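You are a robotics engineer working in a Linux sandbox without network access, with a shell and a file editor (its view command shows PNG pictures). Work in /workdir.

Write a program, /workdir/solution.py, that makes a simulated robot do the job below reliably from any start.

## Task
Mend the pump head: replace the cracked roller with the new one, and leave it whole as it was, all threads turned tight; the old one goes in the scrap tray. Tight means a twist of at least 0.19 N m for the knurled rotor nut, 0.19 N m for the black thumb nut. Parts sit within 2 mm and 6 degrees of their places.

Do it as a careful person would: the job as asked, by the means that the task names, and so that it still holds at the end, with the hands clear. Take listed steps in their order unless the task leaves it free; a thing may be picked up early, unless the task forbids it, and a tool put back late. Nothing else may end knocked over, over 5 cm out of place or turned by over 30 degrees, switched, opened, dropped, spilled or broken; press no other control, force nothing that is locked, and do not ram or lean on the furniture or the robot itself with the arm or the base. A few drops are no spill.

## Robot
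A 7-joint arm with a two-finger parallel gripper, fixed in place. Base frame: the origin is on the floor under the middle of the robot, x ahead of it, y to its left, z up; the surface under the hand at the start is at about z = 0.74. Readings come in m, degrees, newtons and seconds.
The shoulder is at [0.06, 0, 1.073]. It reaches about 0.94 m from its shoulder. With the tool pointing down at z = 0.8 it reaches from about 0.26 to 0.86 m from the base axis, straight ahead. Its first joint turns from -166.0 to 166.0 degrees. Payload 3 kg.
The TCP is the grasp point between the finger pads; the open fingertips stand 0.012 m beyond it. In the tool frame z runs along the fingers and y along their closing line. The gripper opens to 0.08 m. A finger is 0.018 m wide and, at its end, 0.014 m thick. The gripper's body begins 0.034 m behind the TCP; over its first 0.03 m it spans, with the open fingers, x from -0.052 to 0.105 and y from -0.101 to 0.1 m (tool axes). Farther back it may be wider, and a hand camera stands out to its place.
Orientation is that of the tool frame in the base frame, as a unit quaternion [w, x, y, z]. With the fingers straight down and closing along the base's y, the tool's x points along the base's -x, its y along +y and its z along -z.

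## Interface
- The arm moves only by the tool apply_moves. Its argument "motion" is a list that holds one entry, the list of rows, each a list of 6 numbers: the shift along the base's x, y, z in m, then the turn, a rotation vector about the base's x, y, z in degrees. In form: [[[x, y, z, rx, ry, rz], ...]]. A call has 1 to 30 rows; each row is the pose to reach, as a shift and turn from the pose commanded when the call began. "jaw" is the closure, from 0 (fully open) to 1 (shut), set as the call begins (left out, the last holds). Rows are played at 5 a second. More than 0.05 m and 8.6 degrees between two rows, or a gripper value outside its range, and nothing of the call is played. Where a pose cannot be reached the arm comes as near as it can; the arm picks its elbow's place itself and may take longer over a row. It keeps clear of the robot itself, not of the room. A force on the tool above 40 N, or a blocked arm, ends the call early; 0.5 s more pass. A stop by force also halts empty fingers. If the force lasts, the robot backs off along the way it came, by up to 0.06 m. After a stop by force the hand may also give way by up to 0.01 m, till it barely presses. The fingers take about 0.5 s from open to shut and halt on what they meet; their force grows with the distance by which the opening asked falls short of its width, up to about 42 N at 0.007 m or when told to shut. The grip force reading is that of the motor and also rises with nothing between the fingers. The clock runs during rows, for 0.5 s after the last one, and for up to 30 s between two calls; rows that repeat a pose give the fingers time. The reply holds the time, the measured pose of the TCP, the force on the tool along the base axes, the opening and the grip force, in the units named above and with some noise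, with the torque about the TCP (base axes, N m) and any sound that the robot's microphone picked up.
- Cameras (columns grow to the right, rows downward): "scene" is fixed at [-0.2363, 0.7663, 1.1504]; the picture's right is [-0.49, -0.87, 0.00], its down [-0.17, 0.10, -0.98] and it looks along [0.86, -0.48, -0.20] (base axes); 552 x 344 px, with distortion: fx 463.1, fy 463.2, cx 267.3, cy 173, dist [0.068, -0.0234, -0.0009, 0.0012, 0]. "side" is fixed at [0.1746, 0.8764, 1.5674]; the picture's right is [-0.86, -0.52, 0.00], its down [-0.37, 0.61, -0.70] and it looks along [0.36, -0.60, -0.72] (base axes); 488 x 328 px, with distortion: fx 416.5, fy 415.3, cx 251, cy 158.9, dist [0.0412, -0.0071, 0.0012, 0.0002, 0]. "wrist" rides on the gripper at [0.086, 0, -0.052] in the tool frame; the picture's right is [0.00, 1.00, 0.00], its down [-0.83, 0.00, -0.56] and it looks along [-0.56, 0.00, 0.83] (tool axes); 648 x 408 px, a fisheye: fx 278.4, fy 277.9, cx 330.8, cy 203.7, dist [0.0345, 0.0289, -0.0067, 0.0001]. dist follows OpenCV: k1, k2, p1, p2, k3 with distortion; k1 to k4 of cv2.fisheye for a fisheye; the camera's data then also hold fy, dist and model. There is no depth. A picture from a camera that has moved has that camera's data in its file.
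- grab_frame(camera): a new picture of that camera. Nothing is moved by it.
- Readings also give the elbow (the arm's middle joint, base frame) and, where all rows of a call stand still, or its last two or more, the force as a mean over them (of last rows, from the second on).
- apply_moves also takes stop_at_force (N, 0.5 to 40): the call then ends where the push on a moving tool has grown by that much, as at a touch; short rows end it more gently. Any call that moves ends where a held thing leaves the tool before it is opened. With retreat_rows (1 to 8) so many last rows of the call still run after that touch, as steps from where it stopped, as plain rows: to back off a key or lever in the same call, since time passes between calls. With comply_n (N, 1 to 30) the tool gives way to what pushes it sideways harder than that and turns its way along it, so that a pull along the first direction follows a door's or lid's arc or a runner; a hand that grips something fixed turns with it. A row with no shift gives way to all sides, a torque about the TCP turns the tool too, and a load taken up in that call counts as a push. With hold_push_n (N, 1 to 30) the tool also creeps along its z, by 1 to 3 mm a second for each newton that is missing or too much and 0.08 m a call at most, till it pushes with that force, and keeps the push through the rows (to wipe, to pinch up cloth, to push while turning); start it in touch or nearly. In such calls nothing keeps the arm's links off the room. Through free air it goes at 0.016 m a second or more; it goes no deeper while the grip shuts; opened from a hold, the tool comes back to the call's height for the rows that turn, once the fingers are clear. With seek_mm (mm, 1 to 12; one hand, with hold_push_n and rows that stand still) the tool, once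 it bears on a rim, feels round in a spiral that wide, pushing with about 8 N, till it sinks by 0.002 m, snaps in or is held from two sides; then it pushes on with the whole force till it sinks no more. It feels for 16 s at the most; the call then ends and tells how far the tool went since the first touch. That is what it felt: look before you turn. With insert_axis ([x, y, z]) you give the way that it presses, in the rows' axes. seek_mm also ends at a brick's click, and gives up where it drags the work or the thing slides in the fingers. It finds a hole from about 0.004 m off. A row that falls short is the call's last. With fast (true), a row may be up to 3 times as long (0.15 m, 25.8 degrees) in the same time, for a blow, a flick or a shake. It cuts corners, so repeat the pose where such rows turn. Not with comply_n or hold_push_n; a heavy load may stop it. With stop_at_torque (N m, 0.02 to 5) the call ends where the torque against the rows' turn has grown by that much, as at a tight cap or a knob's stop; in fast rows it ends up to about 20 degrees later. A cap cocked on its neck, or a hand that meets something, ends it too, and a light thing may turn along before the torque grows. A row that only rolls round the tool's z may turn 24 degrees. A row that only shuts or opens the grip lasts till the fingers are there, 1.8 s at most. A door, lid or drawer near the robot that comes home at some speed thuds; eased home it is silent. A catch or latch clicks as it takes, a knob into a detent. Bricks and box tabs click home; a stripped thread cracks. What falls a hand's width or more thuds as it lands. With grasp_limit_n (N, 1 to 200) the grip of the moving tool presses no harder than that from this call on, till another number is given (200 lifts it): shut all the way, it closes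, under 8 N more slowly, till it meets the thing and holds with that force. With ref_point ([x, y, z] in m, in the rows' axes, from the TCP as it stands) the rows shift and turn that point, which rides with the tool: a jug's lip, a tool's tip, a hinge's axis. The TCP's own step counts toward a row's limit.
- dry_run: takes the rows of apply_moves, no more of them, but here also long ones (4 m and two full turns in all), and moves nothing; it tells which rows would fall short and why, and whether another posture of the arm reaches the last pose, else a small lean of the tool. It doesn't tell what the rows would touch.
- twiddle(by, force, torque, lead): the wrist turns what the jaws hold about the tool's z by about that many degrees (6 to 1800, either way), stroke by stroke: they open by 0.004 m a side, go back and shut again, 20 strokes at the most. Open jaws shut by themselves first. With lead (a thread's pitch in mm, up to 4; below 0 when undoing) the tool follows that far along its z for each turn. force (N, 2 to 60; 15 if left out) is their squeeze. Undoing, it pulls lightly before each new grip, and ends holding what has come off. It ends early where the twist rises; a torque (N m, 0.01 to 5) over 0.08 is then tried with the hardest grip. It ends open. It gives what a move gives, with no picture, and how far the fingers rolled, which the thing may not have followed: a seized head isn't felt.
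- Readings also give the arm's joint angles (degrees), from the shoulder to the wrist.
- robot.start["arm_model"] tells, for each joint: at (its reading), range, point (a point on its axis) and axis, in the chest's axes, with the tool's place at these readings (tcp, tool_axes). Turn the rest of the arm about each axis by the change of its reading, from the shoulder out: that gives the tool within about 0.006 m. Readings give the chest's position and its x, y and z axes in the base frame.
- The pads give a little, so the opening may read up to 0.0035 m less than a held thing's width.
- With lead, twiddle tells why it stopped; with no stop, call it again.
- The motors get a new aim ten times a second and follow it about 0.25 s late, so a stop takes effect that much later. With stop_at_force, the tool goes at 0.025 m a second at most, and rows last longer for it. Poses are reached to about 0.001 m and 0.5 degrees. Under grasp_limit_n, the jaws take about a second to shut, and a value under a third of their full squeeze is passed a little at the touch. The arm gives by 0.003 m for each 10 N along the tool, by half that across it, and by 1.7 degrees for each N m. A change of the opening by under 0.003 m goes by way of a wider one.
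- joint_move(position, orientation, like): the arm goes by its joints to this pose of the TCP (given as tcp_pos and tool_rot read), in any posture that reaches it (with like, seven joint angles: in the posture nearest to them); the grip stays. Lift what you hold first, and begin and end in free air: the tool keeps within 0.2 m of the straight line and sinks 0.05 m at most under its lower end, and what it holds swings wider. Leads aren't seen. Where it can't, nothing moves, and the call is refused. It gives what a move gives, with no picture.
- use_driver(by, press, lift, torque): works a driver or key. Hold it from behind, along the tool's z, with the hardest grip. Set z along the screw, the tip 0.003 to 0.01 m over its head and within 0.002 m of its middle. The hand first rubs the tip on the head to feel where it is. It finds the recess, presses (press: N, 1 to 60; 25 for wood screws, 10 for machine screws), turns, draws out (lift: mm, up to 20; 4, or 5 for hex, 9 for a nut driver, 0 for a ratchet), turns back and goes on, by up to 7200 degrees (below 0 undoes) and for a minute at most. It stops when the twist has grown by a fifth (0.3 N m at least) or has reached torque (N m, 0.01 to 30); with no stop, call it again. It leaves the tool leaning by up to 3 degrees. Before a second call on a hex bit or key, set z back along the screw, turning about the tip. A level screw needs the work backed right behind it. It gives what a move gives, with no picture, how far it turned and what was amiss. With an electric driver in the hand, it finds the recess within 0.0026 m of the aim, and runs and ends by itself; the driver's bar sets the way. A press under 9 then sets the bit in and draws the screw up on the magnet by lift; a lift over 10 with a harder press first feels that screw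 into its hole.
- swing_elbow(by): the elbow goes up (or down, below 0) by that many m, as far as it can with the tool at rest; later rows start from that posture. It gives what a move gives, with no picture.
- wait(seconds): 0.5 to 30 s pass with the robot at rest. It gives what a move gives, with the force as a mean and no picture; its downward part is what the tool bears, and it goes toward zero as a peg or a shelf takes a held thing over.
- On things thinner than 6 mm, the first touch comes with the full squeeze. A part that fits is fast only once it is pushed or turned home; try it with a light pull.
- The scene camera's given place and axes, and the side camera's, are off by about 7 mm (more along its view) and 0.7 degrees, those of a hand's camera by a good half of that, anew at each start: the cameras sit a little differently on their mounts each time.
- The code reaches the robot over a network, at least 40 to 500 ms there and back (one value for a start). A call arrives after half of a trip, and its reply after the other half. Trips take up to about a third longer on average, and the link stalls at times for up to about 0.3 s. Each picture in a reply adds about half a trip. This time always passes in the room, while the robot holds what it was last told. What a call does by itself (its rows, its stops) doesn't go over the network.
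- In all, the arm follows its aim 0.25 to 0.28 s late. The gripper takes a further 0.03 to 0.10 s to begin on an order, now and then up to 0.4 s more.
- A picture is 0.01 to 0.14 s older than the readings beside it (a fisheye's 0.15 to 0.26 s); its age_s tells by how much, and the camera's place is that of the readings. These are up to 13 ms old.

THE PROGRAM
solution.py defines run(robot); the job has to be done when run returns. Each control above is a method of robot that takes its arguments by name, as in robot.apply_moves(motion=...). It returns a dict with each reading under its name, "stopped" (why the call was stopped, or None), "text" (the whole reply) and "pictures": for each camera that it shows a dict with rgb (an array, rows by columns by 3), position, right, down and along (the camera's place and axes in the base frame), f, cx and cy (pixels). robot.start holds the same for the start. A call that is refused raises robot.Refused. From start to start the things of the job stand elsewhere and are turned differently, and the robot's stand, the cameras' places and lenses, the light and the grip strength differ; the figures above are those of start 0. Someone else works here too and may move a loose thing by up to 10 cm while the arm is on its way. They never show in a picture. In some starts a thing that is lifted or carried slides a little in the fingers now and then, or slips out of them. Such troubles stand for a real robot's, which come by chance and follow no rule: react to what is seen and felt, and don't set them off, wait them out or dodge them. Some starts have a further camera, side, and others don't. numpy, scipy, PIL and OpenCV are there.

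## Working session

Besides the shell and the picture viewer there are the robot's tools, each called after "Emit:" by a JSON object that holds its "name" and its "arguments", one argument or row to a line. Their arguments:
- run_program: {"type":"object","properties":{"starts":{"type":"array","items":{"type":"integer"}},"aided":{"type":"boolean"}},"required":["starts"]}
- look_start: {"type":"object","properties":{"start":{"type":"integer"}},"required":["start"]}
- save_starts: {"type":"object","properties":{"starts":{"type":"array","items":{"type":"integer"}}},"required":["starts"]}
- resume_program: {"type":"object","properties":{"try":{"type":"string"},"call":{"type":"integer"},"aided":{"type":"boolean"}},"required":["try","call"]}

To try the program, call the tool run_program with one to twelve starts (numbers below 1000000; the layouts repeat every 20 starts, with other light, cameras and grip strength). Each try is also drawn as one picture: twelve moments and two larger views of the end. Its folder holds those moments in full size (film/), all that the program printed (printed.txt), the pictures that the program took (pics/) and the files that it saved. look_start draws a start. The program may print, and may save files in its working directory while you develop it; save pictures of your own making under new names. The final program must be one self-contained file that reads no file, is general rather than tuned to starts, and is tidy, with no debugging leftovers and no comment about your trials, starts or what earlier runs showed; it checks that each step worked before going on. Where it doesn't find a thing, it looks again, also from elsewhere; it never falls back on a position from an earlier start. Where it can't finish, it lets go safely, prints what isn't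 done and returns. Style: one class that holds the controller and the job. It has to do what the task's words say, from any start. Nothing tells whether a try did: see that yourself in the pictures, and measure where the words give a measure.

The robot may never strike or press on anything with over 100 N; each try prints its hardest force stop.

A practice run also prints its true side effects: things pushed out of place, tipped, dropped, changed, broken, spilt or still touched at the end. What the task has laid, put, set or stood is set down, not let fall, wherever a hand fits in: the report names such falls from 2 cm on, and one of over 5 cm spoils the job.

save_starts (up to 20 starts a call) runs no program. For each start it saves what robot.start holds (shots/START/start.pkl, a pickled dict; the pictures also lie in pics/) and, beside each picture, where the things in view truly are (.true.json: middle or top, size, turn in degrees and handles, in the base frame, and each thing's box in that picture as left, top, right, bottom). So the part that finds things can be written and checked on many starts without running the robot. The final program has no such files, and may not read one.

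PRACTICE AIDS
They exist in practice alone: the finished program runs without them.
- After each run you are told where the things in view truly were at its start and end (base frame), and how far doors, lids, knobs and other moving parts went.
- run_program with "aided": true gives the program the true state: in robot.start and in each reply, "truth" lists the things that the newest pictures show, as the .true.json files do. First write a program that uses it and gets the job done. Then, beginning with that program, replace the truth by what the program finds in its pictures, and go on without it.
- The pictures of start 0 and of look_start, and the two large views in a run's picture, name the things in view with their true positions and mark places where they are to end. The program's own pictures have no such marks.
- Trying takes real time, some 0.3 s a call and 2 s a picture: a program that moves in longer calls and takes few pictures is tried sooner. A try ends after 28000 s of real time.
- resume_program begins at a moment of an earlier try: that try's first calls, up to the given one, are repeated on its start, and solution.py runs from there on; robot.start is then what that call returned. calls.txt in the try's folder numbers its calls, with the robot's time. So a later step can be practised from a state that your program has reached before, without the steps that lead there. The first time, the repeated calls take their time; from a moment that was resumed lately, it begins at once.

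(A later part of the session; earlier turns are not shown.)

```bash
cd /workdir && wc -l pump.py && sed -n 1,420p pump.py
```

```text
1223 pump.py
"""Replace the cracked roller of the pump head.

Lengths are in mm and angles in degrees. A pose is (x, y, z, yaw) of the middle
of a thing's foot. The pump's frame has its origin under the rotor, u along the
line of the two posts and v toward the back.
"""
from itertools import chain
from types import SimpleNamespace

import cv2
import numpy as np
from scipy import ndimage
from scipy.optimize import least_squares
from scipy.spatial.transform import Rotation


class PumpHeadRepair:
    # Colour channels, as weights on red, green and blue.
    LIGHT = np.array([1, 1, 1]) / 3
    DARK = -LIGHT
    RED = np.array([1, -0.5, -0.5])
    TEAL = -RED
    BLUE = np.array([-1.0, 0, 1])
    YELLOW = np.array([0.5, 0.5, -1])

    UP = np.array([0, 0, 1.0])
    TABLE = 740            # nominal height, refined from the pictures
    CARRY = 215            # TCP height over the table that clears the pump
    HIGH = 330             # TCP height for wide views
    FOLD, STRETCH = 400, 770   # comfortable distances from the shoulder to the wrist
    FINGERTIP = 12.3       # beyond the TCP
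    ROLL_RANGE = (-200, 100)
    LEANS = (50, -35)      # the farthest that the hand can lean, either way, with its fingertips on the table
    THREAD = 6.5           # turns, of 1 mm each, from a nut's seat to the end of its thread
    TIGHT = 0.29           # N m, with a margin over the 0.19 asked
    POST, STUD_TOP, SHAFT_TOP, PIN_TOP, PIN_CIRCLE = 69, 172.5, 132.7, 111.5, 26
    OPEN_TABLE = (260, -200)
    WIDE_VIEWS = ((0, -240), (200, -220), (180, -20), (0, -20), (-200, -20), (-240, -220))

    def __init__(self, robot):
        self.robot = robot
        self.held = None
        self.read(robot.start)
        self.aim, self.aim_rot, self.tilt = self.tcp, self.rot, np.zeros(3)
        self.shoulder = 1000 * np.add(robot.start["chest position"], robot.start["arm_model"]["point"][0])
        self.mount = np.zeros(6)
        self.pump = None
        self.tray = None
        self.leaflet = None
        self.first_views = []
        self.before = []
        self.describe_pump()
        self.describe_parts()

    # ---------------------------------------------------------------- shapes

    @staticmethod
    def place(pose, points):
        """Points of a thing's frame in the base frame."""
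        c, s = np.cos(np.radians(pose[3])), np.sin(np.radians(pose[3]))
        return np.asarray(points, float) @ np.array([[c, s, 0], [-s, c, 0], [0, 0, 1]]) + pose[:3]

    @classmethod
    def local(cls, pose, points):
        """Points of the base frame in a thing's frame."""
        return cls.place([0, 0, 0, -pose[3]], np.asarray(points, float) - pose[:3])

    @staticmethod
    def nearest(angle, to, period=360):
        return to + (angle - to + period / 2) % period - period / 2

    @staticmethod
    def ring(u, v, radius, low, high, count=40, arc=(0, 360)):
        """Outline of an upright cylinder: rows of point, outward normal, bottom and top."""
        angles = np.radians(np.linspace(*arc, count, endpoint=False))
        return np.array([[u + radius * c, v + radius * s, c, s, low, high]
                         for c, s in zip(np.cos(angles), np.sin(angles))])

    @staticmethod
    def box(u, v, half_u, half_v, low, high, corner, count=6):
        """Outline of the straight sides of an upright box, without its corners."""
        rows = []
        for sign in (-1, 1):
            for t in np.linspace(-1, 1, count):
                rows.append([u + sign * half_u, v + t * (half_v - corner), sign, 0, low, high])
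                rows.append([u + t * (half_u - corner), v + sign * half_v, 0, sign, low, high])
        return np.array(rows)

    @classmethod
    def disc(cls, *bands):
        """Marks (point and expected shade) on circles given as radius, count, height, shade."""
        return np.array([(u, v, height, shade) for radius, count, height, shade in bands
                         for u, v in cls.ring(0, 0, radius, 0, 0, count)[:, :2]])

    def describe_pump(self):
        """The look and the solid shape of the pump, the scrap tray's label and the leaflet."""
        both = (-1, 1)
        clamps = np.vstack([self.box(37 * s, -57, 8, 7, 74, 90, 1.5) for s in both])
        race = self.ring(0, 0, 55, 76, 90, 48, (-20, 205))
        heads = [self.ring(self.POST * s, 0, 12.8, 166, 174) for s in both] + [self.ring(0, 0, 11.7, 156.3, 169.5)]
        self.body_outline = [(np.vstack([clamps, race]), self.DARK)]
        self.heads_outline = [(np.vstack(heads), self.DARK)]

        marks = [(37 * s, -57, 84, 0) for s in both] * 2
        marks += [(u, v, 90, 0) for u, v in self.ring(0, 0, 50, 0, 0, 6, (-15, 237))[:, :2]]
        marks += [(78 * s, v, 74, 1) for s in both for v in (-64, -36, 62)]
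        marks += [(u, -64, 74, 1) for u in (-62, -15, 0, 15, 62)] + [(50 * s, 64, 74, 1) for s in both]
        marks += [(u, -74, 50, 0) for u in (-60, -20, 20, 60)]
        marks += [(112 * s, v, 0, 0.55) for s in both for v in (-60, 0)] + [(u, -115, 0, 0.55) for u in (-60, 0, 60)]
        self.body_marks = np.array(marks, float)
        self.pump_marks = np.array(marks + [(u, 0, 167, 0) for u in (-self.POST, 0, self.POST)] * 3, float)

        solids = [self.box(0, 0, 89, 74, 0, 74, 0, 24), clamps, race, self.ring(0, 0, 4, 0, self.SHAFT_TOP, 8)]
        solids += [self.ring(self.POST * s, 0, radius, 0, top, 16)
                   for s in both for radius, top in ((12, 148), (3, self.STUD_TOP))]
        self.pump_solid = np.vstack(solids)[:, [0, 1, 5]]

        label = [(u, 7 * s, 4, 1) for u in (-21, -7, 7, 21) for s in both]
        label += [(u, 17 * s, 4, 0) for u in (-30, -10, 10, 30) for s in both]
        self.label_marks = np.array(label + [(34 * r, 6 * s, 4, 0) for r in both for s in both], float)
        self.tray_solid = self.box(0, 0, 57, 42, 0, 22, 0, 14)[:, [0, 1, 5]]

        sheet = [(u, 0.47 * h, h, 1) for u in range(-200, 201, 40) for h in (6, 22)]
        sheet += [(u, v, 0, 0) for u in range(-200, 201, 40) for v in (-7, -16)]
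        sheet += [(u * s, 0.47 * h, h, u < 210) for s in both for h in (22, 50, 80, 110) for u in (202, 220)]
        self.leaflet_marks = np.array(sheet, float)
        self.leaflet_solid = np.array([(u, 0.47 * h, h) for u in range(-210, 211, 14) for h in range(0, 271, 10)])

    def describe_parts(self):
        """Each part: its measures, its seat in the pump's frame and how it shows in a picture.

        The part stands for its own upright posture. The postures of a fallen part also give the height of
        its middle before each of the quarter turns that stand it up.
        """
        def part(name, seat, spot, fallen=(), base=np.zeros((0, 6)), **shape):
            usual = dict(period=None, lying=False, thread=False, floor=0.15, room=(42, 30), radius=14, wrist_floor=0)
            new = SimpleNamespace(name=name, seat=np.array([*seat, 0.0]), spot=spot, pose=None, home=None, yaw=None,
                                  **{**usual, **shape})
            new.solid = np.vstack([self.ring(0, 0, new.width / 2, 0, new.top, 12), base])[:, [0, 1, 5]]
            new.postures = [new, *fallen]
            return new

        def bore(radius, height):
            return self.ring(0, 0, radius, height, height, 20), self.DARK

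        def turned(rows, yaw):
            pose = [0, 0, 0, yaw]
            return np.c_[self.place(pose, rows[:, :3])[:, :2], self.place(pose, rows[:, 2:5])[:, :2], rows[:, 4:]]

        def lying(radius, length, channel):
            spread, both = np.linspace(-1, 1, 7), (-1, 1)
            marks = [(0.3 * length * a, 0.55 * radius * b, 1.85 * radius, 1) for a in spread[::3] for b in spread[::3]]
            marks += [(0.4 * length * a, (radius + 5) * s, radius, 0) for a in spread[::3] for s in both]
            marks += [((length / 2 + 6) * s, 0.7 * radius * b, radius, 0) for b in spread[::3] for s in both]
            sides = [(0.4 * length * a, radius * s, 0, s, 0.73 * radius, 1.27 * radius) for a in spread for s in both]
            ends = [(length / 2 * s, radius * np.sin(a), s, 0, radius * (1 - np.cos(a)), radius * (1 + np.cos(a)))
                    for a in 0.7 * spread for s in both]
            return SimpleNamespace(marks=np.array(marks), outline=[(np.array(sides + ends), channel)],
                                   period=180, lying=True, middles=(radius,))

        def nut(marks, hole, flank, channel):
            upright, inverted = ([(self.ring(0, 0, 12.8, top - flank, top), channel), bore(hole, 13)]
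                                 for top in (13, 8))
            fallen = [SimpleNamespace(marks=marks, outline=inverted, period=None, lying=False, middles=(4, 12.8)),
                      lying(12.8, 9, channel)]
            return dict(width=25.6, top=13, thread=True, marks=marks, outline=upright, fallen=fallen)

        def roller(channel):
            return dict(width=22, top=26, grip=28, entry=self.PIN_TOP, fallen=[lying(10.9, 26, channel)],
                        outline=[(self.ring(0, 0, 10.9, 0, 26), channel), bore(3.2, 26)])

        def star(low):
            arm, high = self.box(25, 0, 9, 7, low, low + 5, 3), low + 5
            arms = np.vstack([turned(arm[arm[:, 2] >= 0], yaw) for yaw in (0, 120, 240)])
            marks = self.disc((9, 6, 17, 1), (19, 3, high, 1), (31, 3, high, 1), (31, 3, high, 1), (42, 12, high, 0))
            return dict(top=17, grip=20, period=120, lying=False, marks=marks,
                        outline=[(arms, self.RED), (self.ring(0, 0, 4.4, 17, 17, 24), self.TEAL)])

        self.thumb_nuts = [part(
            "thumb nut", (self.POST * s, 0, 161), (35 * s, -245), grip=16, entry=self.STUD_TOP, channel=self.DARK,
            floor=0.1, **nut(self.disc((1, 2, 13, 2.5), (6, 8, 13, 1), (10, 12, 13, 1), (19, 16, 9, 0)),
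                             hole=3.2, flank=8, channel=self.DARK)
        ) for s in (-1, 1)]
        self.spacers = [part(
            "spacer", (self.POST * s, 0, 153), (140 + 35 * s, -245), width=16, top=8, grip=15, entry=self.STUD_TOP,
            channel=self.BLUE, marks=self.disc((5.8, 12, 8, 1), (14, 16, 4, 0)),
            outline=[(self.ring(0, 0, 8, 0, 8), self.BLUE), bore(3.2, 8)], fallen=[lying(8, 8, self.BLUE)]
        ) for s in (-1, 1)]
        self.new_roller = part(
            "new roller", (0, 0, 78), (110, -175), channel=self.LIGHT + self.YELLOW, floor=0.05, **roller(None),
            marks=self.disc((0, 1, 26, -0.5), (1.5, 4, 26, -0.5), (6, 8, 26, 1), (8.5, 10, 26, 1), (14, 14, 26, 0)))
        self.old_roller = part(
            "cracked roller", (0, 0, 78), (110, -175), channel=self.YELLOW, **roller(self.YELLOW),
            marks=self.disc((7.5, 12, 26, 1), (21, 16, 13, 0)))
        self.rotor_nut = part(
            "rotor nut", (0, 0, 121.5), (-45, -175), grip=18, entry=self.SHAFT_TOP, wrist_floor=142.5,
            channel=self.LIGHT + 2 * self.YELLOW, floor=0.05,
            **nut(self.disc((0, 1, 13, -0.5), (2.2, 6, 13, -0.5), (7, 10, 13, 1), (10, 12, 13, 1), (16, 14, 13, 0)),
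                  hole=4.2, flank=0, channel=None))

        self.plate = part(
            "rotor plate", (0, 0, 104.5), (40, -175), width=26, entry=self.SHAFT_TOP, room=(50, 48), radius=34,
            channel=self.RED, base=self.ring(0, 0, 34, 0, 5, 12), fallen=[SimpleNamespace(width=14, **star(12))],
            **star(0))

        inside, outside = self.box(0, 0, 76, 48, 0, 3, 14, 5), self.box(0, 0, 91, 63, 0, 3, 28, 5)
        self.cover = part(
            "cover", (0, 0, 148), (-185, -215), width=23.4, top=22, grip=19.5, entry=self.STUD_TOP, period=180,
            room=(100, 70), radius=95, channel=self.TEAL, floor=0.02, base=self.box(0, 0, 83, 55, 0, 5, 5, 14),
            marks=np.array([(u, v, 3, shade) for rows, shade in ((inside, 1), (outside, 0)) for u, v in rows[:, :2]]),
            outline=[(self.box(0, 0, 83, 55, 0, 5, 22, 12), 2 * self.TEAL + self.DARK / 2),
                     (self.ring(0, 0, 11.7, 8.3, 21.5, 60), self.DARK)])
        self.parts = [*self.thumb_nuts, *self.spacers, self.cover, self.rotor_nut, self.plate,
                      self.old_roller, self.new_roller]

    # ---------------------------------------------------------------- seeing

    def prepare(self, name, picture):
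        rgb = np.asarray(picture["rgb"], np.float32)
        axes = np.array([picture["right"], picture["down"], picture["along"]], float).T
        return dict(picture, rgb=rgb, log=np.log(rgb + 12), on_hand=name == "wrist", gap=self.gap, pump=self.pump,
                    axes=Rotation.from_matrix(axes).as_matrix(), eye=1000 * np.array(picture["position"], float))

    def look(self):
        """A picture of the hand camera, once the arm has come to rest."""
        self.pause()
        return self.prepare("wrist", self.robot.grab_frame(camera="wrist")["pictures"]["wrist"])

    def camera(self, view):
        if not view["on_hand"]:
            return view["eye"], view["axes"]
        return (view["eye"] + view["axes"] @ self.mount[:3],
                view["axes"] @ Rotation.from_rotvec(self.mount[3:], degrees=True).as_matrix())

    def project(self, view, points):
        """Pixels of points, and whether each is in the picture and clear of the hand."""
        eye, axes = self.camera(view)
        x, y, z = np.moveaxis((points - eye) @ axes, -1, 0)
        k = view.get("dist", [0] * 5)
        if view.get("model") == "fisheye":
            radius = np.hypot(x, y) + 1e-9
            angle = np.arctan2(radius, z)
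            scale = angle * np.polyval([*k[::-1], 1], angle ** 2) / radius
            a, b, seen = x * scale, y * scale, angle < 1.05
        else:
            x, y = x / np.maximum(z, 1), y / np.maximum(z, 1)
            square = x * x + y * y
            scale = np.polyval([k[4], k[1], k[0], 1], square)
            a = x * scale + 2 * k[2] * x * y + k[3] * (square + 2 * x * x)
            b = y * scale + 2 * k[3] * x * y + k[2] * (square + 2 * y * y)
            seen = (z > 1) & (square < 1)
        column, row = view["f"] * a + view["cx"], view.get("fy", view["f"]) * b + view["cy"]
        height, width = view["rgb"].shape[:2]
        seen &= (column > 2) & (column < width - 3) & (row > 2) & (row < height - 3)
        if view["on_hand"]:
            past_pad = abs(a) - view["gap"] / 200
            seen &= (b < 0.55) & ((b < 0.26) | (past_pad < -0.04) | (past_pad > b - 0.08))
        return np.stack([column, row], -1), seen

    def sample(self, view, image, points):
        pixels, seen = self.project(view, points)
        values = cv2.remap(image, pixels.astype(np.float32), None, cv2.INTER_LINEAR)
        values[~seen] = np.nan
        return values

    def grid(self, pose, half, step):
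        u, v = np.meshgrid(*[step * np.arange(-half, half + 1)] * 2)
        return self.place(pose, np.stack([u, v, 0 * u], -1))

    def match(self, view, marks, channel, floor, centre, reach, step, yaws=(0,)):
        """Correlate marks with the picture for each foot place round centre: scores and their poses."""
        half, pad = int(reach / step), int(np.hypot(marks[:, 0], marks[:, 1]).max() / step) + 1
        grid = self.grid([*centre[:3], 0], half + pad, step)
        image = cv2.GaussianBlur((view["log"] @ channel).astype(np.float32), (0, 0), 0.7)
        layers = {h: self.sample(view, image, grid + h * self.UP) for h in set(marks[:, 2])}
        wanted = ((marks[:, 3] - marks[:, 3].mean()) / marks[:, 3].std() / len(marks)).astype(np.float32)
        size = 2 * half + 1
        best, best_yaw = np.zeros((size, size)), np.zeros((size, size))
        for yaw in yaws:
            shifts = pad + np.round(self.place([0, 0, 0, yaw], marks[:, :3]) / step).astype(int)
            stack = np.stack([layers[h][j:j + size, i:i + size] for (i, j, _), h in zip(shifts, marks[:, 2])])
            seen = np.isfinite(stack)
            stack[~seen] = 0
            count = seen.sum(0, dtype=np.float32) + 1e-6
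            stack = (stack - stack.sum(0) / count) * seen
            score = np.tensordot(wanted, stack, 1) / np.sqrt((stack ** 2).sum(0) / count + floor ** 2)
            better = score > best
            best[better], best_yaw[better] = score[better], yaw
        return best, np.dstack([grid[pad:-pad, pad:-pad], best_yaw])

    @staticmethod
    def peaks(scores, poses, least, apart=30, most=12):
        """The best poses that score at least so much, best first."""
        scores, found = scores.copy(), []
        while scores.max() >= least and len(found) < most:
            pose = poses[np.unravel_index(scores.argmax(), scores.shape)]
            scores[np.linalg.norm(poses[..., :2] - pose[:2], axis=-1) < apart] = 0
            found.append(pose.copy())
        return found

    def edges(self, view, outline, channel, pose, reach):
        """The picture's edges within reach pixels of an outline, and how much of the outline is in view."""
        normals = self.place([0, 0, 0, pose[3]], outline[:, 2:5] * [1, 1, 0])
        points = self.place(pose, outline[:, [0, 1, 5]])
        facing = ((self.camera(view)[0] - points) * normals).sum(1) > 0
        heights = np.where(facing, outline[:, 4], outline[:, 5])
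        points[:, 2] = pose[2] + heights
        pixels, seen = self.project(view, points)
        tangent = self.project(view, points + 0.1 * np.cross(self.UP, normals))[0] - pixels
        across = tangent[:, ::-1] * [1, -1] / np.linalg.norm(tangent, axis=1)[:, None]
        across *= np.sign(((self.project(view, points + 0.1 * normals)[0] - pixels) * across).sum(1))[:, None]
        steps = np.arange(-reach - 3, reach + 3.1, 0.25)
        probes = (pixels[:, None] + steps[:, None] * across[:, None]).astype(np.float32)
        profile = cv2.remap(view["rgb"], probes, None, cv2.INTER_CUBIC, borderMode=cv2.BORDER_REPLICATE)
        drop = -4 * ndimage.gaussian_filter1d(profile, 2.8, axis=1, order=1)[:, 12:-12]
        drop = np.linalg.norm(drop, axis=2) / 1.7 if channel is None else drop @ channel
        peak = drop.argmax(1)
        found = seen & (drop.max(1) > 1.5) & (peak > 0) & (peak < drop.shape[1] - 1)
        return np.c_[outline[:, :4], heights, pixels + steps[12 + peak, None] * across, across][found], seen.sum()

    def fit(self, views, model, pose, free, reaches=(6, 4, 2, 2), calibrate=False):
        """Fit outlines to edges by the free entries of pose, and by the camera's mount when calibrating.

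        Gives the pose and the share of the outlines that lies on edges.
        """
        state = np.r_[pose, 0.0, self.mount]
        free = [*free, 4, *(range(5, 11) if calibrate else ())]

        def misfit(values):
            state[free] = values
            self.mount = state[5:].copy()
            gaps = []
            for view, e, _ in seen:
                points = self.place(state, np.c_[e[:, :2] + state[4] * e[:, 2:4], e[:, 4]])
                gaps.append(((self.project(view, points)[0] - e[:, 5:7]) * e[:, 7:]).sum(1))
            return np.concatenate([*gaps, 0.05 * (values - start), 3 * state[4:5]])

        for reach in reaches:
            seen = [(view, *self.edges(view, *piece, state[:4], reach)) for view in views for piece in model]
            start = state[free]
            gaps = misfit(least_squares(misfit, start, loss="cauchy", f_scale=reach / 5).x)[:-len(free) - 1]
        return state[:4], (abs(gaps) < 0.8).sum() / max(sum(count for *_, count in seen), 20)

    def bare_table(self, view, pose):
        """Which cells of a 2 mm grid round pose belong to the largest plain stretch of table."""
        grid = self.grid(pose, 170, 2)
        flat = self.sample(view, cv2.GaussianBlur(view["log"], (0, 0), 0.8), grid)
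        flat = np.dstack([0.55 * flat @ self.LIGHT, flat @ self.RED, flat @ self.BLUE])
        slope = np.hypot(*(ndimage.gaussian_filter(flat, (0.8, 0.8, 0), order=order, truncate=2.5)
                           for order in ((1, 0, 0), (0, 1, 0))))
        patches, _ = ndimage.label(ndimage.binary_opening(slope.max(2) < 0.02, iterations=2))
        return patches == np.bincount(patches.ravel(), minlength=2)[1:].argmax() + 1, grid

    # ---------------------------------------------------------------- moving

    def read(self, reply):
        """Take in the readings. Raises InterruptedError if the held part has left the fingers."""
        self.reply = reply
        self.tcp = 1000 * np.array(reply["tcp_pos"], float)
        self.rot = Rotation.from_quat(np.roll(reply["tool_rot"], -1))
        self.gap = 1000 * reply["grip_width"]
        self.roll = reply["joint angles"][6]
        if self.held and self.gap < 4:
            part, self.held = self.held, None
            part.pose = np.r_[self.tcp[:2], self.pump[2:]]
            self.aim, self.aim_rot = self.tcp, self.rot
            raise InterruptedError(f"the {part.name} slipped out of the fingers")

    def pause(self):
        self.read(self.robot.wait(seconds=0.6))

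    def play(self, rows, opening=None, **options):
        """Play rows and keep track of the commanded pose. Gives the reason of a stop, or None."""
        rows = np.array(rows, float)
        if opening is not None:
            options["jaw"] = 1 - opening / 80
        self.read(self.robot.apply_moves(motion=[(rows * [1e-3, 1e-3, 1e-3, 1, 1, 1]).tolist()], **options))
        lag = (Rotation.from_rotvec(rows[-1, 3:], degrees=True) * self.aim_rot * self.rot.inv()).as_rotvec(degrees=True)
        short = self.aim + rows[-1, :3] - self.tcp
        if self.reply["stopped"]:
            lag, short = lag * (abs(lag) < 0.5), short * (abs(short) < 1)
        self.aim = self.tcp + np.clip(short, -1, 1)
        self.aim_rot = Rotation.from_rotvec(np.clip(lag, -0.4, 0.4), degrees=True) * self.rot
        return self.reply["stopped"]

    @staticmethod
    def attitude(yaw, lean=0, side=0):
        """The tool pointing down with its camera toward yaw, leant about its y and x axes."""
        return Rotation.from_euler("ZXY", [yaw, 180, lean], degrees=True) * Rotation.from_euler("x", side, degrees=True)

    def split(self, rot):
        """An attitude as the yaw of the upright tool and a tilt about a level axis."""
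        axis = rot.apply(self.UP)
        tilt = np.cross(axis, self.UP)
        tilt *= np.degrees(np.arccos(np.clip(-axis[2], -1, 1))) / max(np.linalg.norm(tilt), 1e-9)
        x, y, _ = (Rotation.from_rotvec(-tilt, degrees=True) * rot).apply([1, 0, 0])
        return np.degrees(np.arctan2(y, x)), tilt

    def homeward(self, point):
        """The yaw from point toward the shoulder; the wrist's roll is zero at that yaw."""
        x, y = self.shoulder[:2] - point[:2]
        return np.degrees(np.arctan2(y, x))

    def go(self, path, rot=None, step=35, **options):
        """Move straight to a point, or along several, turning the way that keeps the wrist within its range."""
        path = np.vstack([self.aim, path])
        lengths = np.r_[0, np.cumsum(np.linalg.norm(np.diff(path, axis=0), axis=1) + 1e-9)]
        yaw, tilt = self.split(self.aim_rot)
        yaw, turn = self.nearest(yaw, self.homeward(path[0]) - self.roll), 0
        if rot is not None:
            home = self.nearest(self.homeward(path[-1]), self.homeward(path[0]))
            goal_yaw, self.tilt = self.split(rot)
            turn = self.nearest(goal_yaw, home - np.mean(self.ROLL_RANGE)) - yaw

        def attitude_at(share):
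            return (Rotation.from_rotvec(tilt + share * (self.tilt - tilt), degrees=True)
                    * self.attitude(yaw + share * turn))

        swing = max(10 * np.degrees((attitude_at(share + 0.1) * attitude_at(share).inv()).magnitude())
                    for share in np.arange(10) / 10)
```

```bash
cd /workdir && sed -n 420,840p pump.py
```

```text
                    for share in np.arange(10) / 10)
        count = int(max(lengths[-1] / step, swing / 8)) + 1
        shares = np.r_[np.arange(1, count + 1) / count, 1]
        size = 20 if swing > 160 else 29
        for first in range(0, count, size):
            rows = []
            for share in shares[first:first + size + 1]:
                point = [np.interp(share * lengths[-1], lengths, axis) for axis in path.T]
                rows.append(np.r_[point - self.aim, (attitude_at(share) * self.aim_rot.inv()).as_rotvec(degrees=True)])
            if np.linalg.norm(rows[0][:3]) > 45 or np.linalg.norm(rows[0][3:]) > 8.5:
                return "the pose is out of reach"
            stop = self.play(rows, **options)
            if stop:
                return stop
        return None

    def lower(self, z, step=5, force=4):
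        """Go straight to height z, or till something is touched. Gives the reason of a stop, or None."""
        return self.go(np.r_[self.aim[:2], z], step=step, stop_at_force=force)

    def rise(self):
        """Go straight up to the carrying height. The late report of a slip may cut the first move short."""
        height = (self.TABLE if self.pump is None else self.pump[2]) + self.CARRY
        for _ in range(2):
            if self.tcp[2] < height - 5:
                self.go(np.r_[self.aim[:2], height], step=15 if self.held else 25)

    def untwist(self):
        """Bring the elbow back up if leaning poses have wound the arm round. Gives whether the arm has moved."""
        if abs(self.reply["joint angles"][2]) < 40:
            return False
        point = self.place(self.pump, [0, -60, self.HIGH])
        home = self.homeward(point)
        self.rise()
        self.go(point)
        try:
            self.read(self.robot.joint_move(position=(point / 1000).tolist(),
                                            orientation=np.roll(self.attitude(home).as_quat(), 1).tolist(),
                                            like=[self.nearest(home + 180, 0), 20, 0, 90, 0, 70, 0]))
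        except self.robot.Refused as refusal:
            print("The arm stays wound:", refusal)
        self.aim, self.aim_rot, self.tilt = self.tcp, self.rot, np.zeros(3)
        return True

    def travel(self, point, rot, height=CARRY, **options):
        """Go over everything to a height above point, or as near as the arm reaches."""
        goal = np.r_[point[:2], self.pump[2] + height]
        wrist = goal - 207 * rot.apply(self.UP) - self.shoulder
        excess = np.hypot(*wrist[:2]) - np.sqrt((self.STRETCH + 25) ** 2 - wrist[2] ** 2)
        goal[:2] -= max(excess, 0) * wrist[:2] / np.hypot(*wrist[:2])
        for _ in range(2):
            self.rise()
            stop = self.go(goal, rot, step=25 if self.held else 35, **options)
            if not stop:
                return
            self.pause()
            self.untwist()
        raise RuntimeError(f"the arm was stopped on its way ({stop})")

    def carry(self, point, rot):
        """Bring the held part over point, no higher than it and the hand need to pass over everything."""
        part = self.held
        things = np.vstack(self.obstacles(part))
        path = np.linspace(self.aim, point, 60)
        apart = np.linalg.norm(path[:, None, :2] - things[:, :2], axis=-1)
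        hang = max(-self.rot.apply(part.offset)[2], self.FINGERTIP) + 12
        needs = [things[:, 2] + over - 2 * np.maximum(apart - radius, 0)
                 for over, radius in ((hang, part.radius + 18), (1.8 * abs(part.lean) - 22, 125))]
        path[:, 2] = np.maximum(np.max(needs, axis=(0, 2)), self.pump[2] + hang + 35)
        if path[0, 2] > self.aim[2] + 3 and self.go(path[0], step=15) or self.go(path[1:], rot, step=22):
            self.track_pump()
            self.travel(point, rot)

    def view_from(self, u, v, height=CARRY):
        """A picture from above a place in the pump's frame, with the camera on the robot's side."""
        point, rot = self.place(self.pump, [u, v, 0]), self.attitude(self.pump[3] - 90)
        self.travel(point, rot, height)
        if not self.held and self.untwist():
            self.travel(point, rot, height)
        return self.look()

    def view_over(self, pose):
        """A close picture of a place on the table, taken from well in front of the leaflets."""
        u, v, _ = self.local(self.pump, pose[:3])
        return self.view_from(u, min(v, 120))

    def wide_views(self):
        """Pictures of the whole table round the pump, taken one by one."""
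        return (self.view_from(u, v, self.HIGH) for u, v in self.WIDE_VIEWS)

    def align(self, point, tolerance=0.8, attempts=3):
        """Come closer to point, in x and y, than the motors' dead band, by stepping aside and back."""
        for attempt in range(attempts):
            error = point[:2] - self.tcp[:2]
            if np.hypot(*error) < tolerance:
                return
            wrong = abs(error) > 0.6 * tolerance
            shift = np.r_[error * wrong * (0.8 if attempt == 0 or np.hypot(*error) > 1 else 0.4), 0, 0, 0, 0]
            aside = np.r_[wrong * (1.3 + 0.37 * (attempt % 3)) * (-1) ** attempt, 0, 0, 0, 0]
            if self.play([shift + aside, shift, shift], stop_at_force=5):
                return

    def turn_wrist(self, roll, pace=23.5, **options):
        """Roll the tool toward that angle of the last joint, after a still row for the fingers. Gives the turns."""
        yaw, before = self.split(self.rot)[0], self.roll
        turn = np.clip(self.roll - roll, -28 * pace, 28 * pace)
        count = int(abs(turn) / pace) + 1
        self.play([[0, 0, 0, 0, 0, turn * i / count] for i in range(count + 1)], **options)
        return abs(self.nearest(yaw - self.split(self.rot)[0], self.roll - before)) / 360

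    def set_jaws(self, opening):
        self.play([[0] * 6] * 2, opening)

    # ---------------------------------------------------------------- planning

    def on_pump(self, seat):
        return np.r_[self.place(self.pump, seat[:3]), self.pump[3] + seat[3]]

    def obstacles(self, part):
        """Points on everything that the hand has to keep clear of, thing by thing."""
        things = [(self.pump, self.pump_solid), (self.leaflet, self.leaflet_solid), (self.tray, self.tray_solid)]
        things += [(self.on_pump(other.seat) if other.pose is None else other.pose, other.solid)
                   for other in self.parts if other is not part]
        return [self.place(pose, solid) for pose, solid in things if pose is not None]

    def awkwardness(self, part, point, opening):
        """A function of yaw and lean that tells how cramped and strained the hand is when it comes down on point."""
        half = opening / 2
        # Boxes of the hand in the tool's frame: x from, x to, |y| from, |y| to, z up to.
        hand = np.array([(-9, 9, half, half + 14, 12), (-9, 9, half, half + 32, -12), (-30, 30, -1, 102, -34),
                         (-52, 0, -1, 20, -34), (67, 105, -1, 17, -34), (0, 67, -1, 10, -72), (-50, 50, -1, 50, -100)])
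        things = [thing[np.hypot(*(thing - point).T[:2]) < 220] - point for thing in self.obstacles(part)]
        things = [np.vstack([thing - drop * self.UP for drop in (0, 30, 60, 100)]) for thing in things if len(thing)]

        def room(points):
            x, y, z = points.T[..., None]
            return np.max([hand[:, 0] - x, x - hand[:, 1], hand[:, 2] - abs(y), abs(y) - hand[:, 3],
                           z - hand[:, 4]], axis=0).min()

        def cost(yaw, lean):
            rot = self.attitude(yaw, lean)
            crowding = sum(max(12 - room(rot.inv().apply(thing)), 0) for thing in things)
            stretch = np.linalg.norm(point - 207 * rot.apply(self.UP) - self.shoulder)
            roll = self.nearest(self.homeward(point) - yaw, np.mean(self.ROLL_RANGE))
            return (10 * crowding + 3 * max(stretch - self.STRETCH, 0) + max(self.FOLD - stretch, 0)
                    + 0.1 * abs(self.nearest(yaw - self.pump[3] + 90, 0))
                    + 1000 * (not self.ROLL_RANGE[0] < roll < self.ROLL_RANGE[1]))

        return cost

    def stance(self, part, point, yaws, leans=(0,), shunned=(), opening=None, detour=lambda yaw: False):
        """The yaw and lean with which the hand comes down on point with the most room and least effort."""
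        awkward = self.awkwardness(part, point, opening or part.width + 10)

        def cost(choice):
            yaw, lean = choice
            return (awkward(yaw, lean) + (40 + abs(lean)) * (lean != 0 or detour(yaw))
                    + sum(200 for bad in shunned if abs(self.nearest(yaw - bad, 0, 180)) < 25))

        return min(((yaw, lean) for yaw in yaws for lean in leans), key=cost)

    def free_spot(self, part):
        """A pose on the bare table in front of the pump with room for the part and the fingers."""
        for u in (part.spot[0] / 2, -200, 200):
            centre = self.on_pump([u, -220, 0, 0])
            bare, grid = self.bare_table(self.view_from(u, -225), centre)
            fits = ndimage.minimum_filter(bare, (part.room[1], part.room[0]), mode="constant")
            where = self.local(self.pump, grid)
            fits &= (where[..., 1] < -165) & (np.linalg.norm(grid[..., :2] - self.shoulder[:2], axis=-1) > 310)
            for other in self.parts:
                if other is not part and other.pose is not None:
                    apart = abs(where - self.local(self.pump, other.pose[:3]))[..., :2]
                    fits &= (apart > np.add(part.room, other.room) - 22).any(-1)
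            if fits.any():
                return np.r_[grid[fits][np.linalg.norm(where[fits][:, :2] - part.spot, axis=1).argmin()], self.pump[3]]
        raise RuntimeError(f"there is no free place for the {part.name}")

    # ---------------------------------------------------------------- finding

    def find_pump(self):
        """Find the pump roughly in whatever pictures there are, then closely from above."""
        foot = np.r_[self.shoulder[:2], self.TABLE]
        views = [self.prepare(*item) for item in self.robot.start["pictures"].items()]
        bearing = self.homeward(self.tcp) + 180
        for swing in (0, -45, 45, -90, 90, None):
            maps = [self.match(view, self.pump_marks, self.LIGHT, 0.1, foot, 880, 6, range(0, 360, 10))
                    for view in views]
            poses = maps[0][1]
            votes = sum(np.maximum(ndimage.maximum_filter(scores, 9) - 0.5, 0) for scores, _ in maps)
            votes = ndimage.uniform_filter(votes, 5) * (abs(np.linalg.norm(poses[..., :3] - foot, axis=-1) - 620) < 260)
            for guess in self.peaks(votes, poses, 0.2, apart=150, most=2):
                rot = self.attitude(self.homeward(guess))
                self.go(guess[:3] + self.HIGH * self.UP + rot.apply([40, 0, 0]), rot, opening=36)
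                found = self.peaks(*self.match(self.look(), self.pump_marks, self.LIGHT, 0.1, guess, 150, 2,
                                               range(0, 360, 4)), 0.75)
                if found and self.calibrate(found[0]):
                    return
            if swing is not None:
                self.go(self.place([*foot, bearing + swing], [340, 0, 420]), self.attitude(bearing + swing + 180))
                views = [self.look()]
        raise RuntimeError("the pump was not found")

    def calibrate(self, guess):
        """Measure the pump's pose and the hand camera's mount together, from several sides."""
        self.pump = guess
        views = [self.view_from(0, -20, self.HIGH)]
        for u, v, height, yaw, side in ((0, 0, 215, -90, 0), (-28, 20, 238, -90, 20), (28, 20, 238, -90, -20),
                                        (10, 6, 260, -150, 0), (-10, 6, 260, -30, 0), (0, 25, 235, -90, 0)):
            self.travel(self.place(guess, [u, v, 0]), self.attitude(guess[3] + yaw, side=side), height)
            views.append(self.look())
        pose, _ = self.fit(views[:1], self.heads_outline, guess, (0, 1, 3), (8, 5, 3))
        pose, _ = self.fit(views, self.heads_outline, pose, (0, 1, 3), (16, 12, 8, 5), calibrate=True)
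        pose, quality = self.fit(views, self.heads_outline + self.body_outline, pose, (0, 1, 2, 3), (4, 3, 2, 2),
                                 calibrate=True)
        self.pump = pose if quality > 0.6 else None
        if self.pump is None:
            self.mount = np.zeros(6)
        return self.pump is not None

    def pump_unmoved(self):
        """Whether a picture from where the hand is shows the pump at its known pose."""
        pose, quality = self.fit([self.look()], self.body_outline, self.pump, (0, 1, 3), (4, 3, 2))
        return quality > 0.45 and np.hypot(*(pose - self.pump)[:2]) < 1.2 and abs(pose[3] - self.pump[3]) < 1

    def track_pump(self):
        """Check that the pump still stands where it stood, and follow it if not. Gives the picture."""
        for height in (self.CARRY, self.CARRY, self.HIGH, self.CARRY):
            view = self.view_from(0, 0, height)
            pose, quality = self.fit([view], self.body_outline, self.pump, (0, 1, 3), (4, 3, 2))
            if quality > 0.55 and height == self.CARRY:
                if np.hypot(*(pose - self.pump)[:2]) > 0.5 or abs(pose[3] - self.pump[3]) > 0.4:
                    self.pump = pose
                return view
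            found = self.peaks(*self.match(view, self.body_marks, self.LIGHT, 0.1, self.pump, 130, 2,
                                           self.pump[3] + np.arange(-45, 46, 3)), 0.7)
            if found:
                self.pump = self.fit([view], self.body_outline, found[0], (0, 1, 3), (8, 5, 3, 2))[0]
        raise RuntimeError("the pump is no longer to be seen")

    def find_leaflet(self):
        """The leaflet that stands behind the pump, which the hand has to keep clear of."""
        scores, poses = self.match(self.view_from(-40, 80, self.HIGH), self.leaflet_marks, self.LIGHT, 0.05,
                                   self.place(self.pump, [0, 200, 0]), 300, 3, self.pump[3] + np.arange(-35, 36, 2))
        u, v, _ = self.local(self.pump, poses[..., :3]).T
        self.leaflet = next(iter(self.peaks(scores * ((v > 80) & (v < 330) & (abs(u) < 280)).T, poses, 0.55)), None)

    def labels(self, view, centre, reach):
        """Poses round centre at which the picture shows the scrap tray's label."""
        return self.peaks(*self.match(view, self.label_marks, self.YELLOW, 0.15, centre, reach, 3,
                                      range(0, 180, 10)), 0.78)

    def find_tray(self):
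        """Find the scrap tray by its label and confirm it from straight above."""
        def guesses():
            if self.tray is not None:
                yield self.tray
            for view in chain(self.first_views[2:] + self.first_views[:2], self.wide_views()):
                yield from self.labels(view, self.pump, 480)

        for guess in guesses():
            found = self.labels(self.view_over(guess), guess, 130)
            if found:
                self.tray = found[0]
                return
        raise RuntimeError("the scrap tray was not found")

    def candidates(self, view, part, postures, centre, reach, least=0.66):
        """Poses on the table round centre at which the picture looks like the part, best first."""
        def possible(pose):
            others = [other.pose for other in self.parts if other is not part and other.pose is not None]
            under_pump = (abs(self.local(self.pump, pose[:3])[:2]) < (91, 76)).all()
            on_leaflet = (self.leaflet is not None
                          and (abs(self.local(self.leaflet, pose[:3])[:2] - (0, 300)) < (215, 305)).all())
            return (not under_pump and not on_leaflet and np.hypot(*(pose - self.pump)[:2]) < 480
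                    and np.hypot(*(pose[:2] - self.shoulder[:2])) < self.STRETCH + 110
                    and all(np.hypot(*(pose - other)[:2]) > 15 for other in others))

        maps = [self.match(view, posture.marks, part.channel, part.floor, [*centre[:2], self.pump[2]], reach,
                           3 if part.period else 1.5,
                           self.pump[3] + np.arange(0, posture.period or 1, 5 if part.period else 15))
                for posture in postures]
        return list(filter(possible, self.peaks(*map(np.vstack, zip(*maps)), least)))

    def recognise(self, views, postures, pose):
        """The posture that fits the pictures best and its pose, or None. Two pictures also give the height."""
        free = (0, 1, 2)[:len(views) + 1]
        fits = [(posture, *self.fit(views, posture.outline, pose + [0, 0, 0, turn],
                                    (*free, 3) if posture.period else free, (5, 4, 2, 2)))
                for posture in postures for turn in range(0, 180 if posture.lying else 1, 30)]
        posture, pose, quality = max(fits, key=lambda found: found[2] - 0.1 * found[0].lying)
        return (posture, pose) if quality > (0.66 if posture.lying and len(views) == 1 else 0.5) else None

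    def sightings(self, part, postures):
        """Poses at which the part is seen from close above, each with its picture.

        The place where it was last known comes first, then wide views of the table. A part that has been lost
        is not among the look-alikes that the first wide views showed already.
        """
        def guesses():
            if part.pose is None:
                for view in chain(self.first_views, self.wide_views()):
                    yield from [(pose, 40) for pose in self.candidates(view, part, postures, self.pump, 480)[:2]]
            else:
                yield from [(part.pose, 40), (part.pose, 150)]
                for first, view in zip(self.first_views, self.wide_views()):
                    yield from [(pose, 40) for pose in self.candidates(view, part, postures, self.pump, 480)
                                if not self.candidates(first, part, postures, pose, 9, least=0.5)][:2]

        for guess, reach in guesses():
            view = self.view_over(guess)
            for pose in self.candidates(view, part, postures, guess, reach)[:3]:
                found = self.recognise([view], postures, pose)
                if found:
                    yield found[1], view

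    def photograph(self):
        """Two pictures of the pump, always from the same places."""
        return [self.track_pump(), self.view_from(95, 0, 240)]

    def find_on_pump(self, part):
        """The middle of a part that has fallen on the pump: where both pictures differ from those before. Or None."""
        def change(pair, points):
            old, new = (self.sample(view, cv2.GaussianBlur(view["log"], (0, 0), 0.8), self.place(view["pump"], points))
                        for view in pair)
            new -= np.nanmedian(new - old, axis=(0, 1))
            low, high = ndimage.minimum_filter(old, (3, 3, 1)), ndimage.maximum_filter(old, (3, 3, 1))
            return np.clip(np.nan_to_num(np.maximum(new - high, low - new).max(2)) / 0.2 - 0.3, 0, 1)

        pairs = list(zip(self.before, self.photograph()))
        points = np.array([self.grid([0, 0, height, 0], 66, 1.5) for height in range(77, 172, 3)])
        scores = np.array([np.prod([change(pair, layer) for pair in pairs], axis=0) for layer in points])
        scores = ndimage.gaussian_filter(scores, (1, part.width / 4, part.width / 4))
        seat = part.seat[:3] + part.top / 2 * self.UP
        ray = self.local(self.pump, np.mean([new["eye"] for _, new in pairs], axis=0)) - seat
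        emptied = np.linalg.norm(np.cross(points - seat, ray), axis=-1) < (part.width / 2 + 2) * np.linalg.norm(ray)
        resting = (abs(points) < (92, 77, 124)).all(-1)
        if part.seat[2] > self.cover.seat[2]:
            resting = np.where((abs(points[..., :2]) < (86, 56)).all(-1), points[..., 2] > 153, resting)
        tops = (scores == ndimage.maximum_filter(scores, 5)) & (scores > 0.18) & resting & ~emptied
        return self.place(self.pump, points[tops][scores[tops].argmax()]) if tops.any() else None

    def find_rotor_angle(self):
        """The angle of the rotor, from the arms of its plate; it places the plate's seat."""
        for v in (0, 25, -20):
            view = self.view_from(0, v)
            found = self.peaks(*self.match(view, self.plate.marks, self.RED, 0.15, self.on_pump(self.plate.seat), 4,
                                           1, self.pump[3] + np.arange(0, 120, 3)), 0.6)
            if found:
                pose, quality = self.fit([view], self.plate.outline[:1],
                                         np.r_[self.on_pump(self.plate.seat)[:3], found[0][3]], (0, 1, 3), (4, 3, 2))
                if quality > 0.45:
                    self.plate.seat[3] = pose[3] - self.pump[3]
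                    return
        raise RuntimeError("the rotor plate was not recognised")

    def find_cracked_roller(self):
        """The seat of the cracked roller: it is discoloured, the sound ones are pale."""
        pins = [self.place([0, 0, 0, self.plate.seat[3] + turn], [self.PIN_CIRCLE, 0, 0]) for turn in (0, 120, 240)]
        face = self.ring(0, 0, 7, 0, 104, 24)[:, [0, 1, 5]]
        for v in (25, 0, -20):
            view = self.view_from(0, v)
            points = self.place(self.pump, [pin + face for pin in pins])
            tint = np.nanmedian(self.sample(view, view["log"], points) @ self.YELLOW, axis=1)
            order = np.argsort(tint)
            if tint[order[2]] - tint[order[1]] > 0.25:
                self.old_roller.seat[:2] = self.new_roller.seat[:2] = pins[order[2]][:2]
                rim = self.ring(0, 0, 11, 0, 104, 16)[:, [0, 1, 5]]
                self.pump_solid = np.vstack([self.pump_solid, pins[order[0]] + rim, pins[order[1]] + rim])
                return
        raise RuntimeError("no roller looks cracked")

    # ---------------------------------------------------------------- handling

    def grips(self, part):
        """Whether the shut fingers stand as far apart as the part is wide."""
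        return -3.8 < self.gap - part.width < 1

    def grasp(self, part, point, rot):
        """Lower the open fingers round a part till the TCP is at point, and shut them. False if they miss it."""
        above = point[2] + part.top - part.grip + self.FINGERTIP + 4
        if self.go(np.r_[point[:2], above], rot, step=4, stop_at_force=4):
            return False
        self.align(point)
        self.lower(point[2], step=3)
        if self.tcp[2] > point[2] + 2:
            return False
        self.set_jaws(0)
        if self.grips(part):
            return True
        self.release(part)
        return False

    def hold(self, part, pose, lean=0):
        """Note how the part at pose sits between the fingers, which have centred it."""
        part.offset = self.rot.inv().apply(pose[:3] - self.tcp) * [1, 0, 1]
        part.twist = self.split(self.rot)[0] - pose[3] if part.period else 0
        part.lean, part.pose, self.held = lean, None, part

    def tool_for(self, part, pose, yaw):
        """The TCP and attitude that put the held part's foot at pose."""
        rot = self.attitude(yaw, part.lean)
        return pose[:3] - rot.apply(part.offset), rot

    def release(self, part):
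        self.held = None
        self.set_jaws(part.width + 10)

    def seat_yaw(self, part):
        """The tool's yaw for working at the part's seat; down between the posts the hand needs room."""
        if part.yaw is None:
            point = self.on_pump(part.seat)[:3] + part.grip * self.UP
            yaws = (-90,) if part.seat[2] + part.grip + 36 > self.STUD_TOP else range(0, 360, 15)
            part.yaw = self.stance(part, point, self.pump[3] + np.array(yaws))[0] - self.pump[3]
        return self.pump[3] + part.yaw

    def askew(self, part, twist):
        """By how much a grip, turned by twist against the part, differs from one that suits the part's seat."""
        return self.nearest(twist - self.seat_yaw(part) + self.on_pump(part.seat)[3], 0, part.period or 1)

    def feel(self, part):
        """Press lightly on the part at its seat: how far its top stands too high, or None if it is missing."""
```

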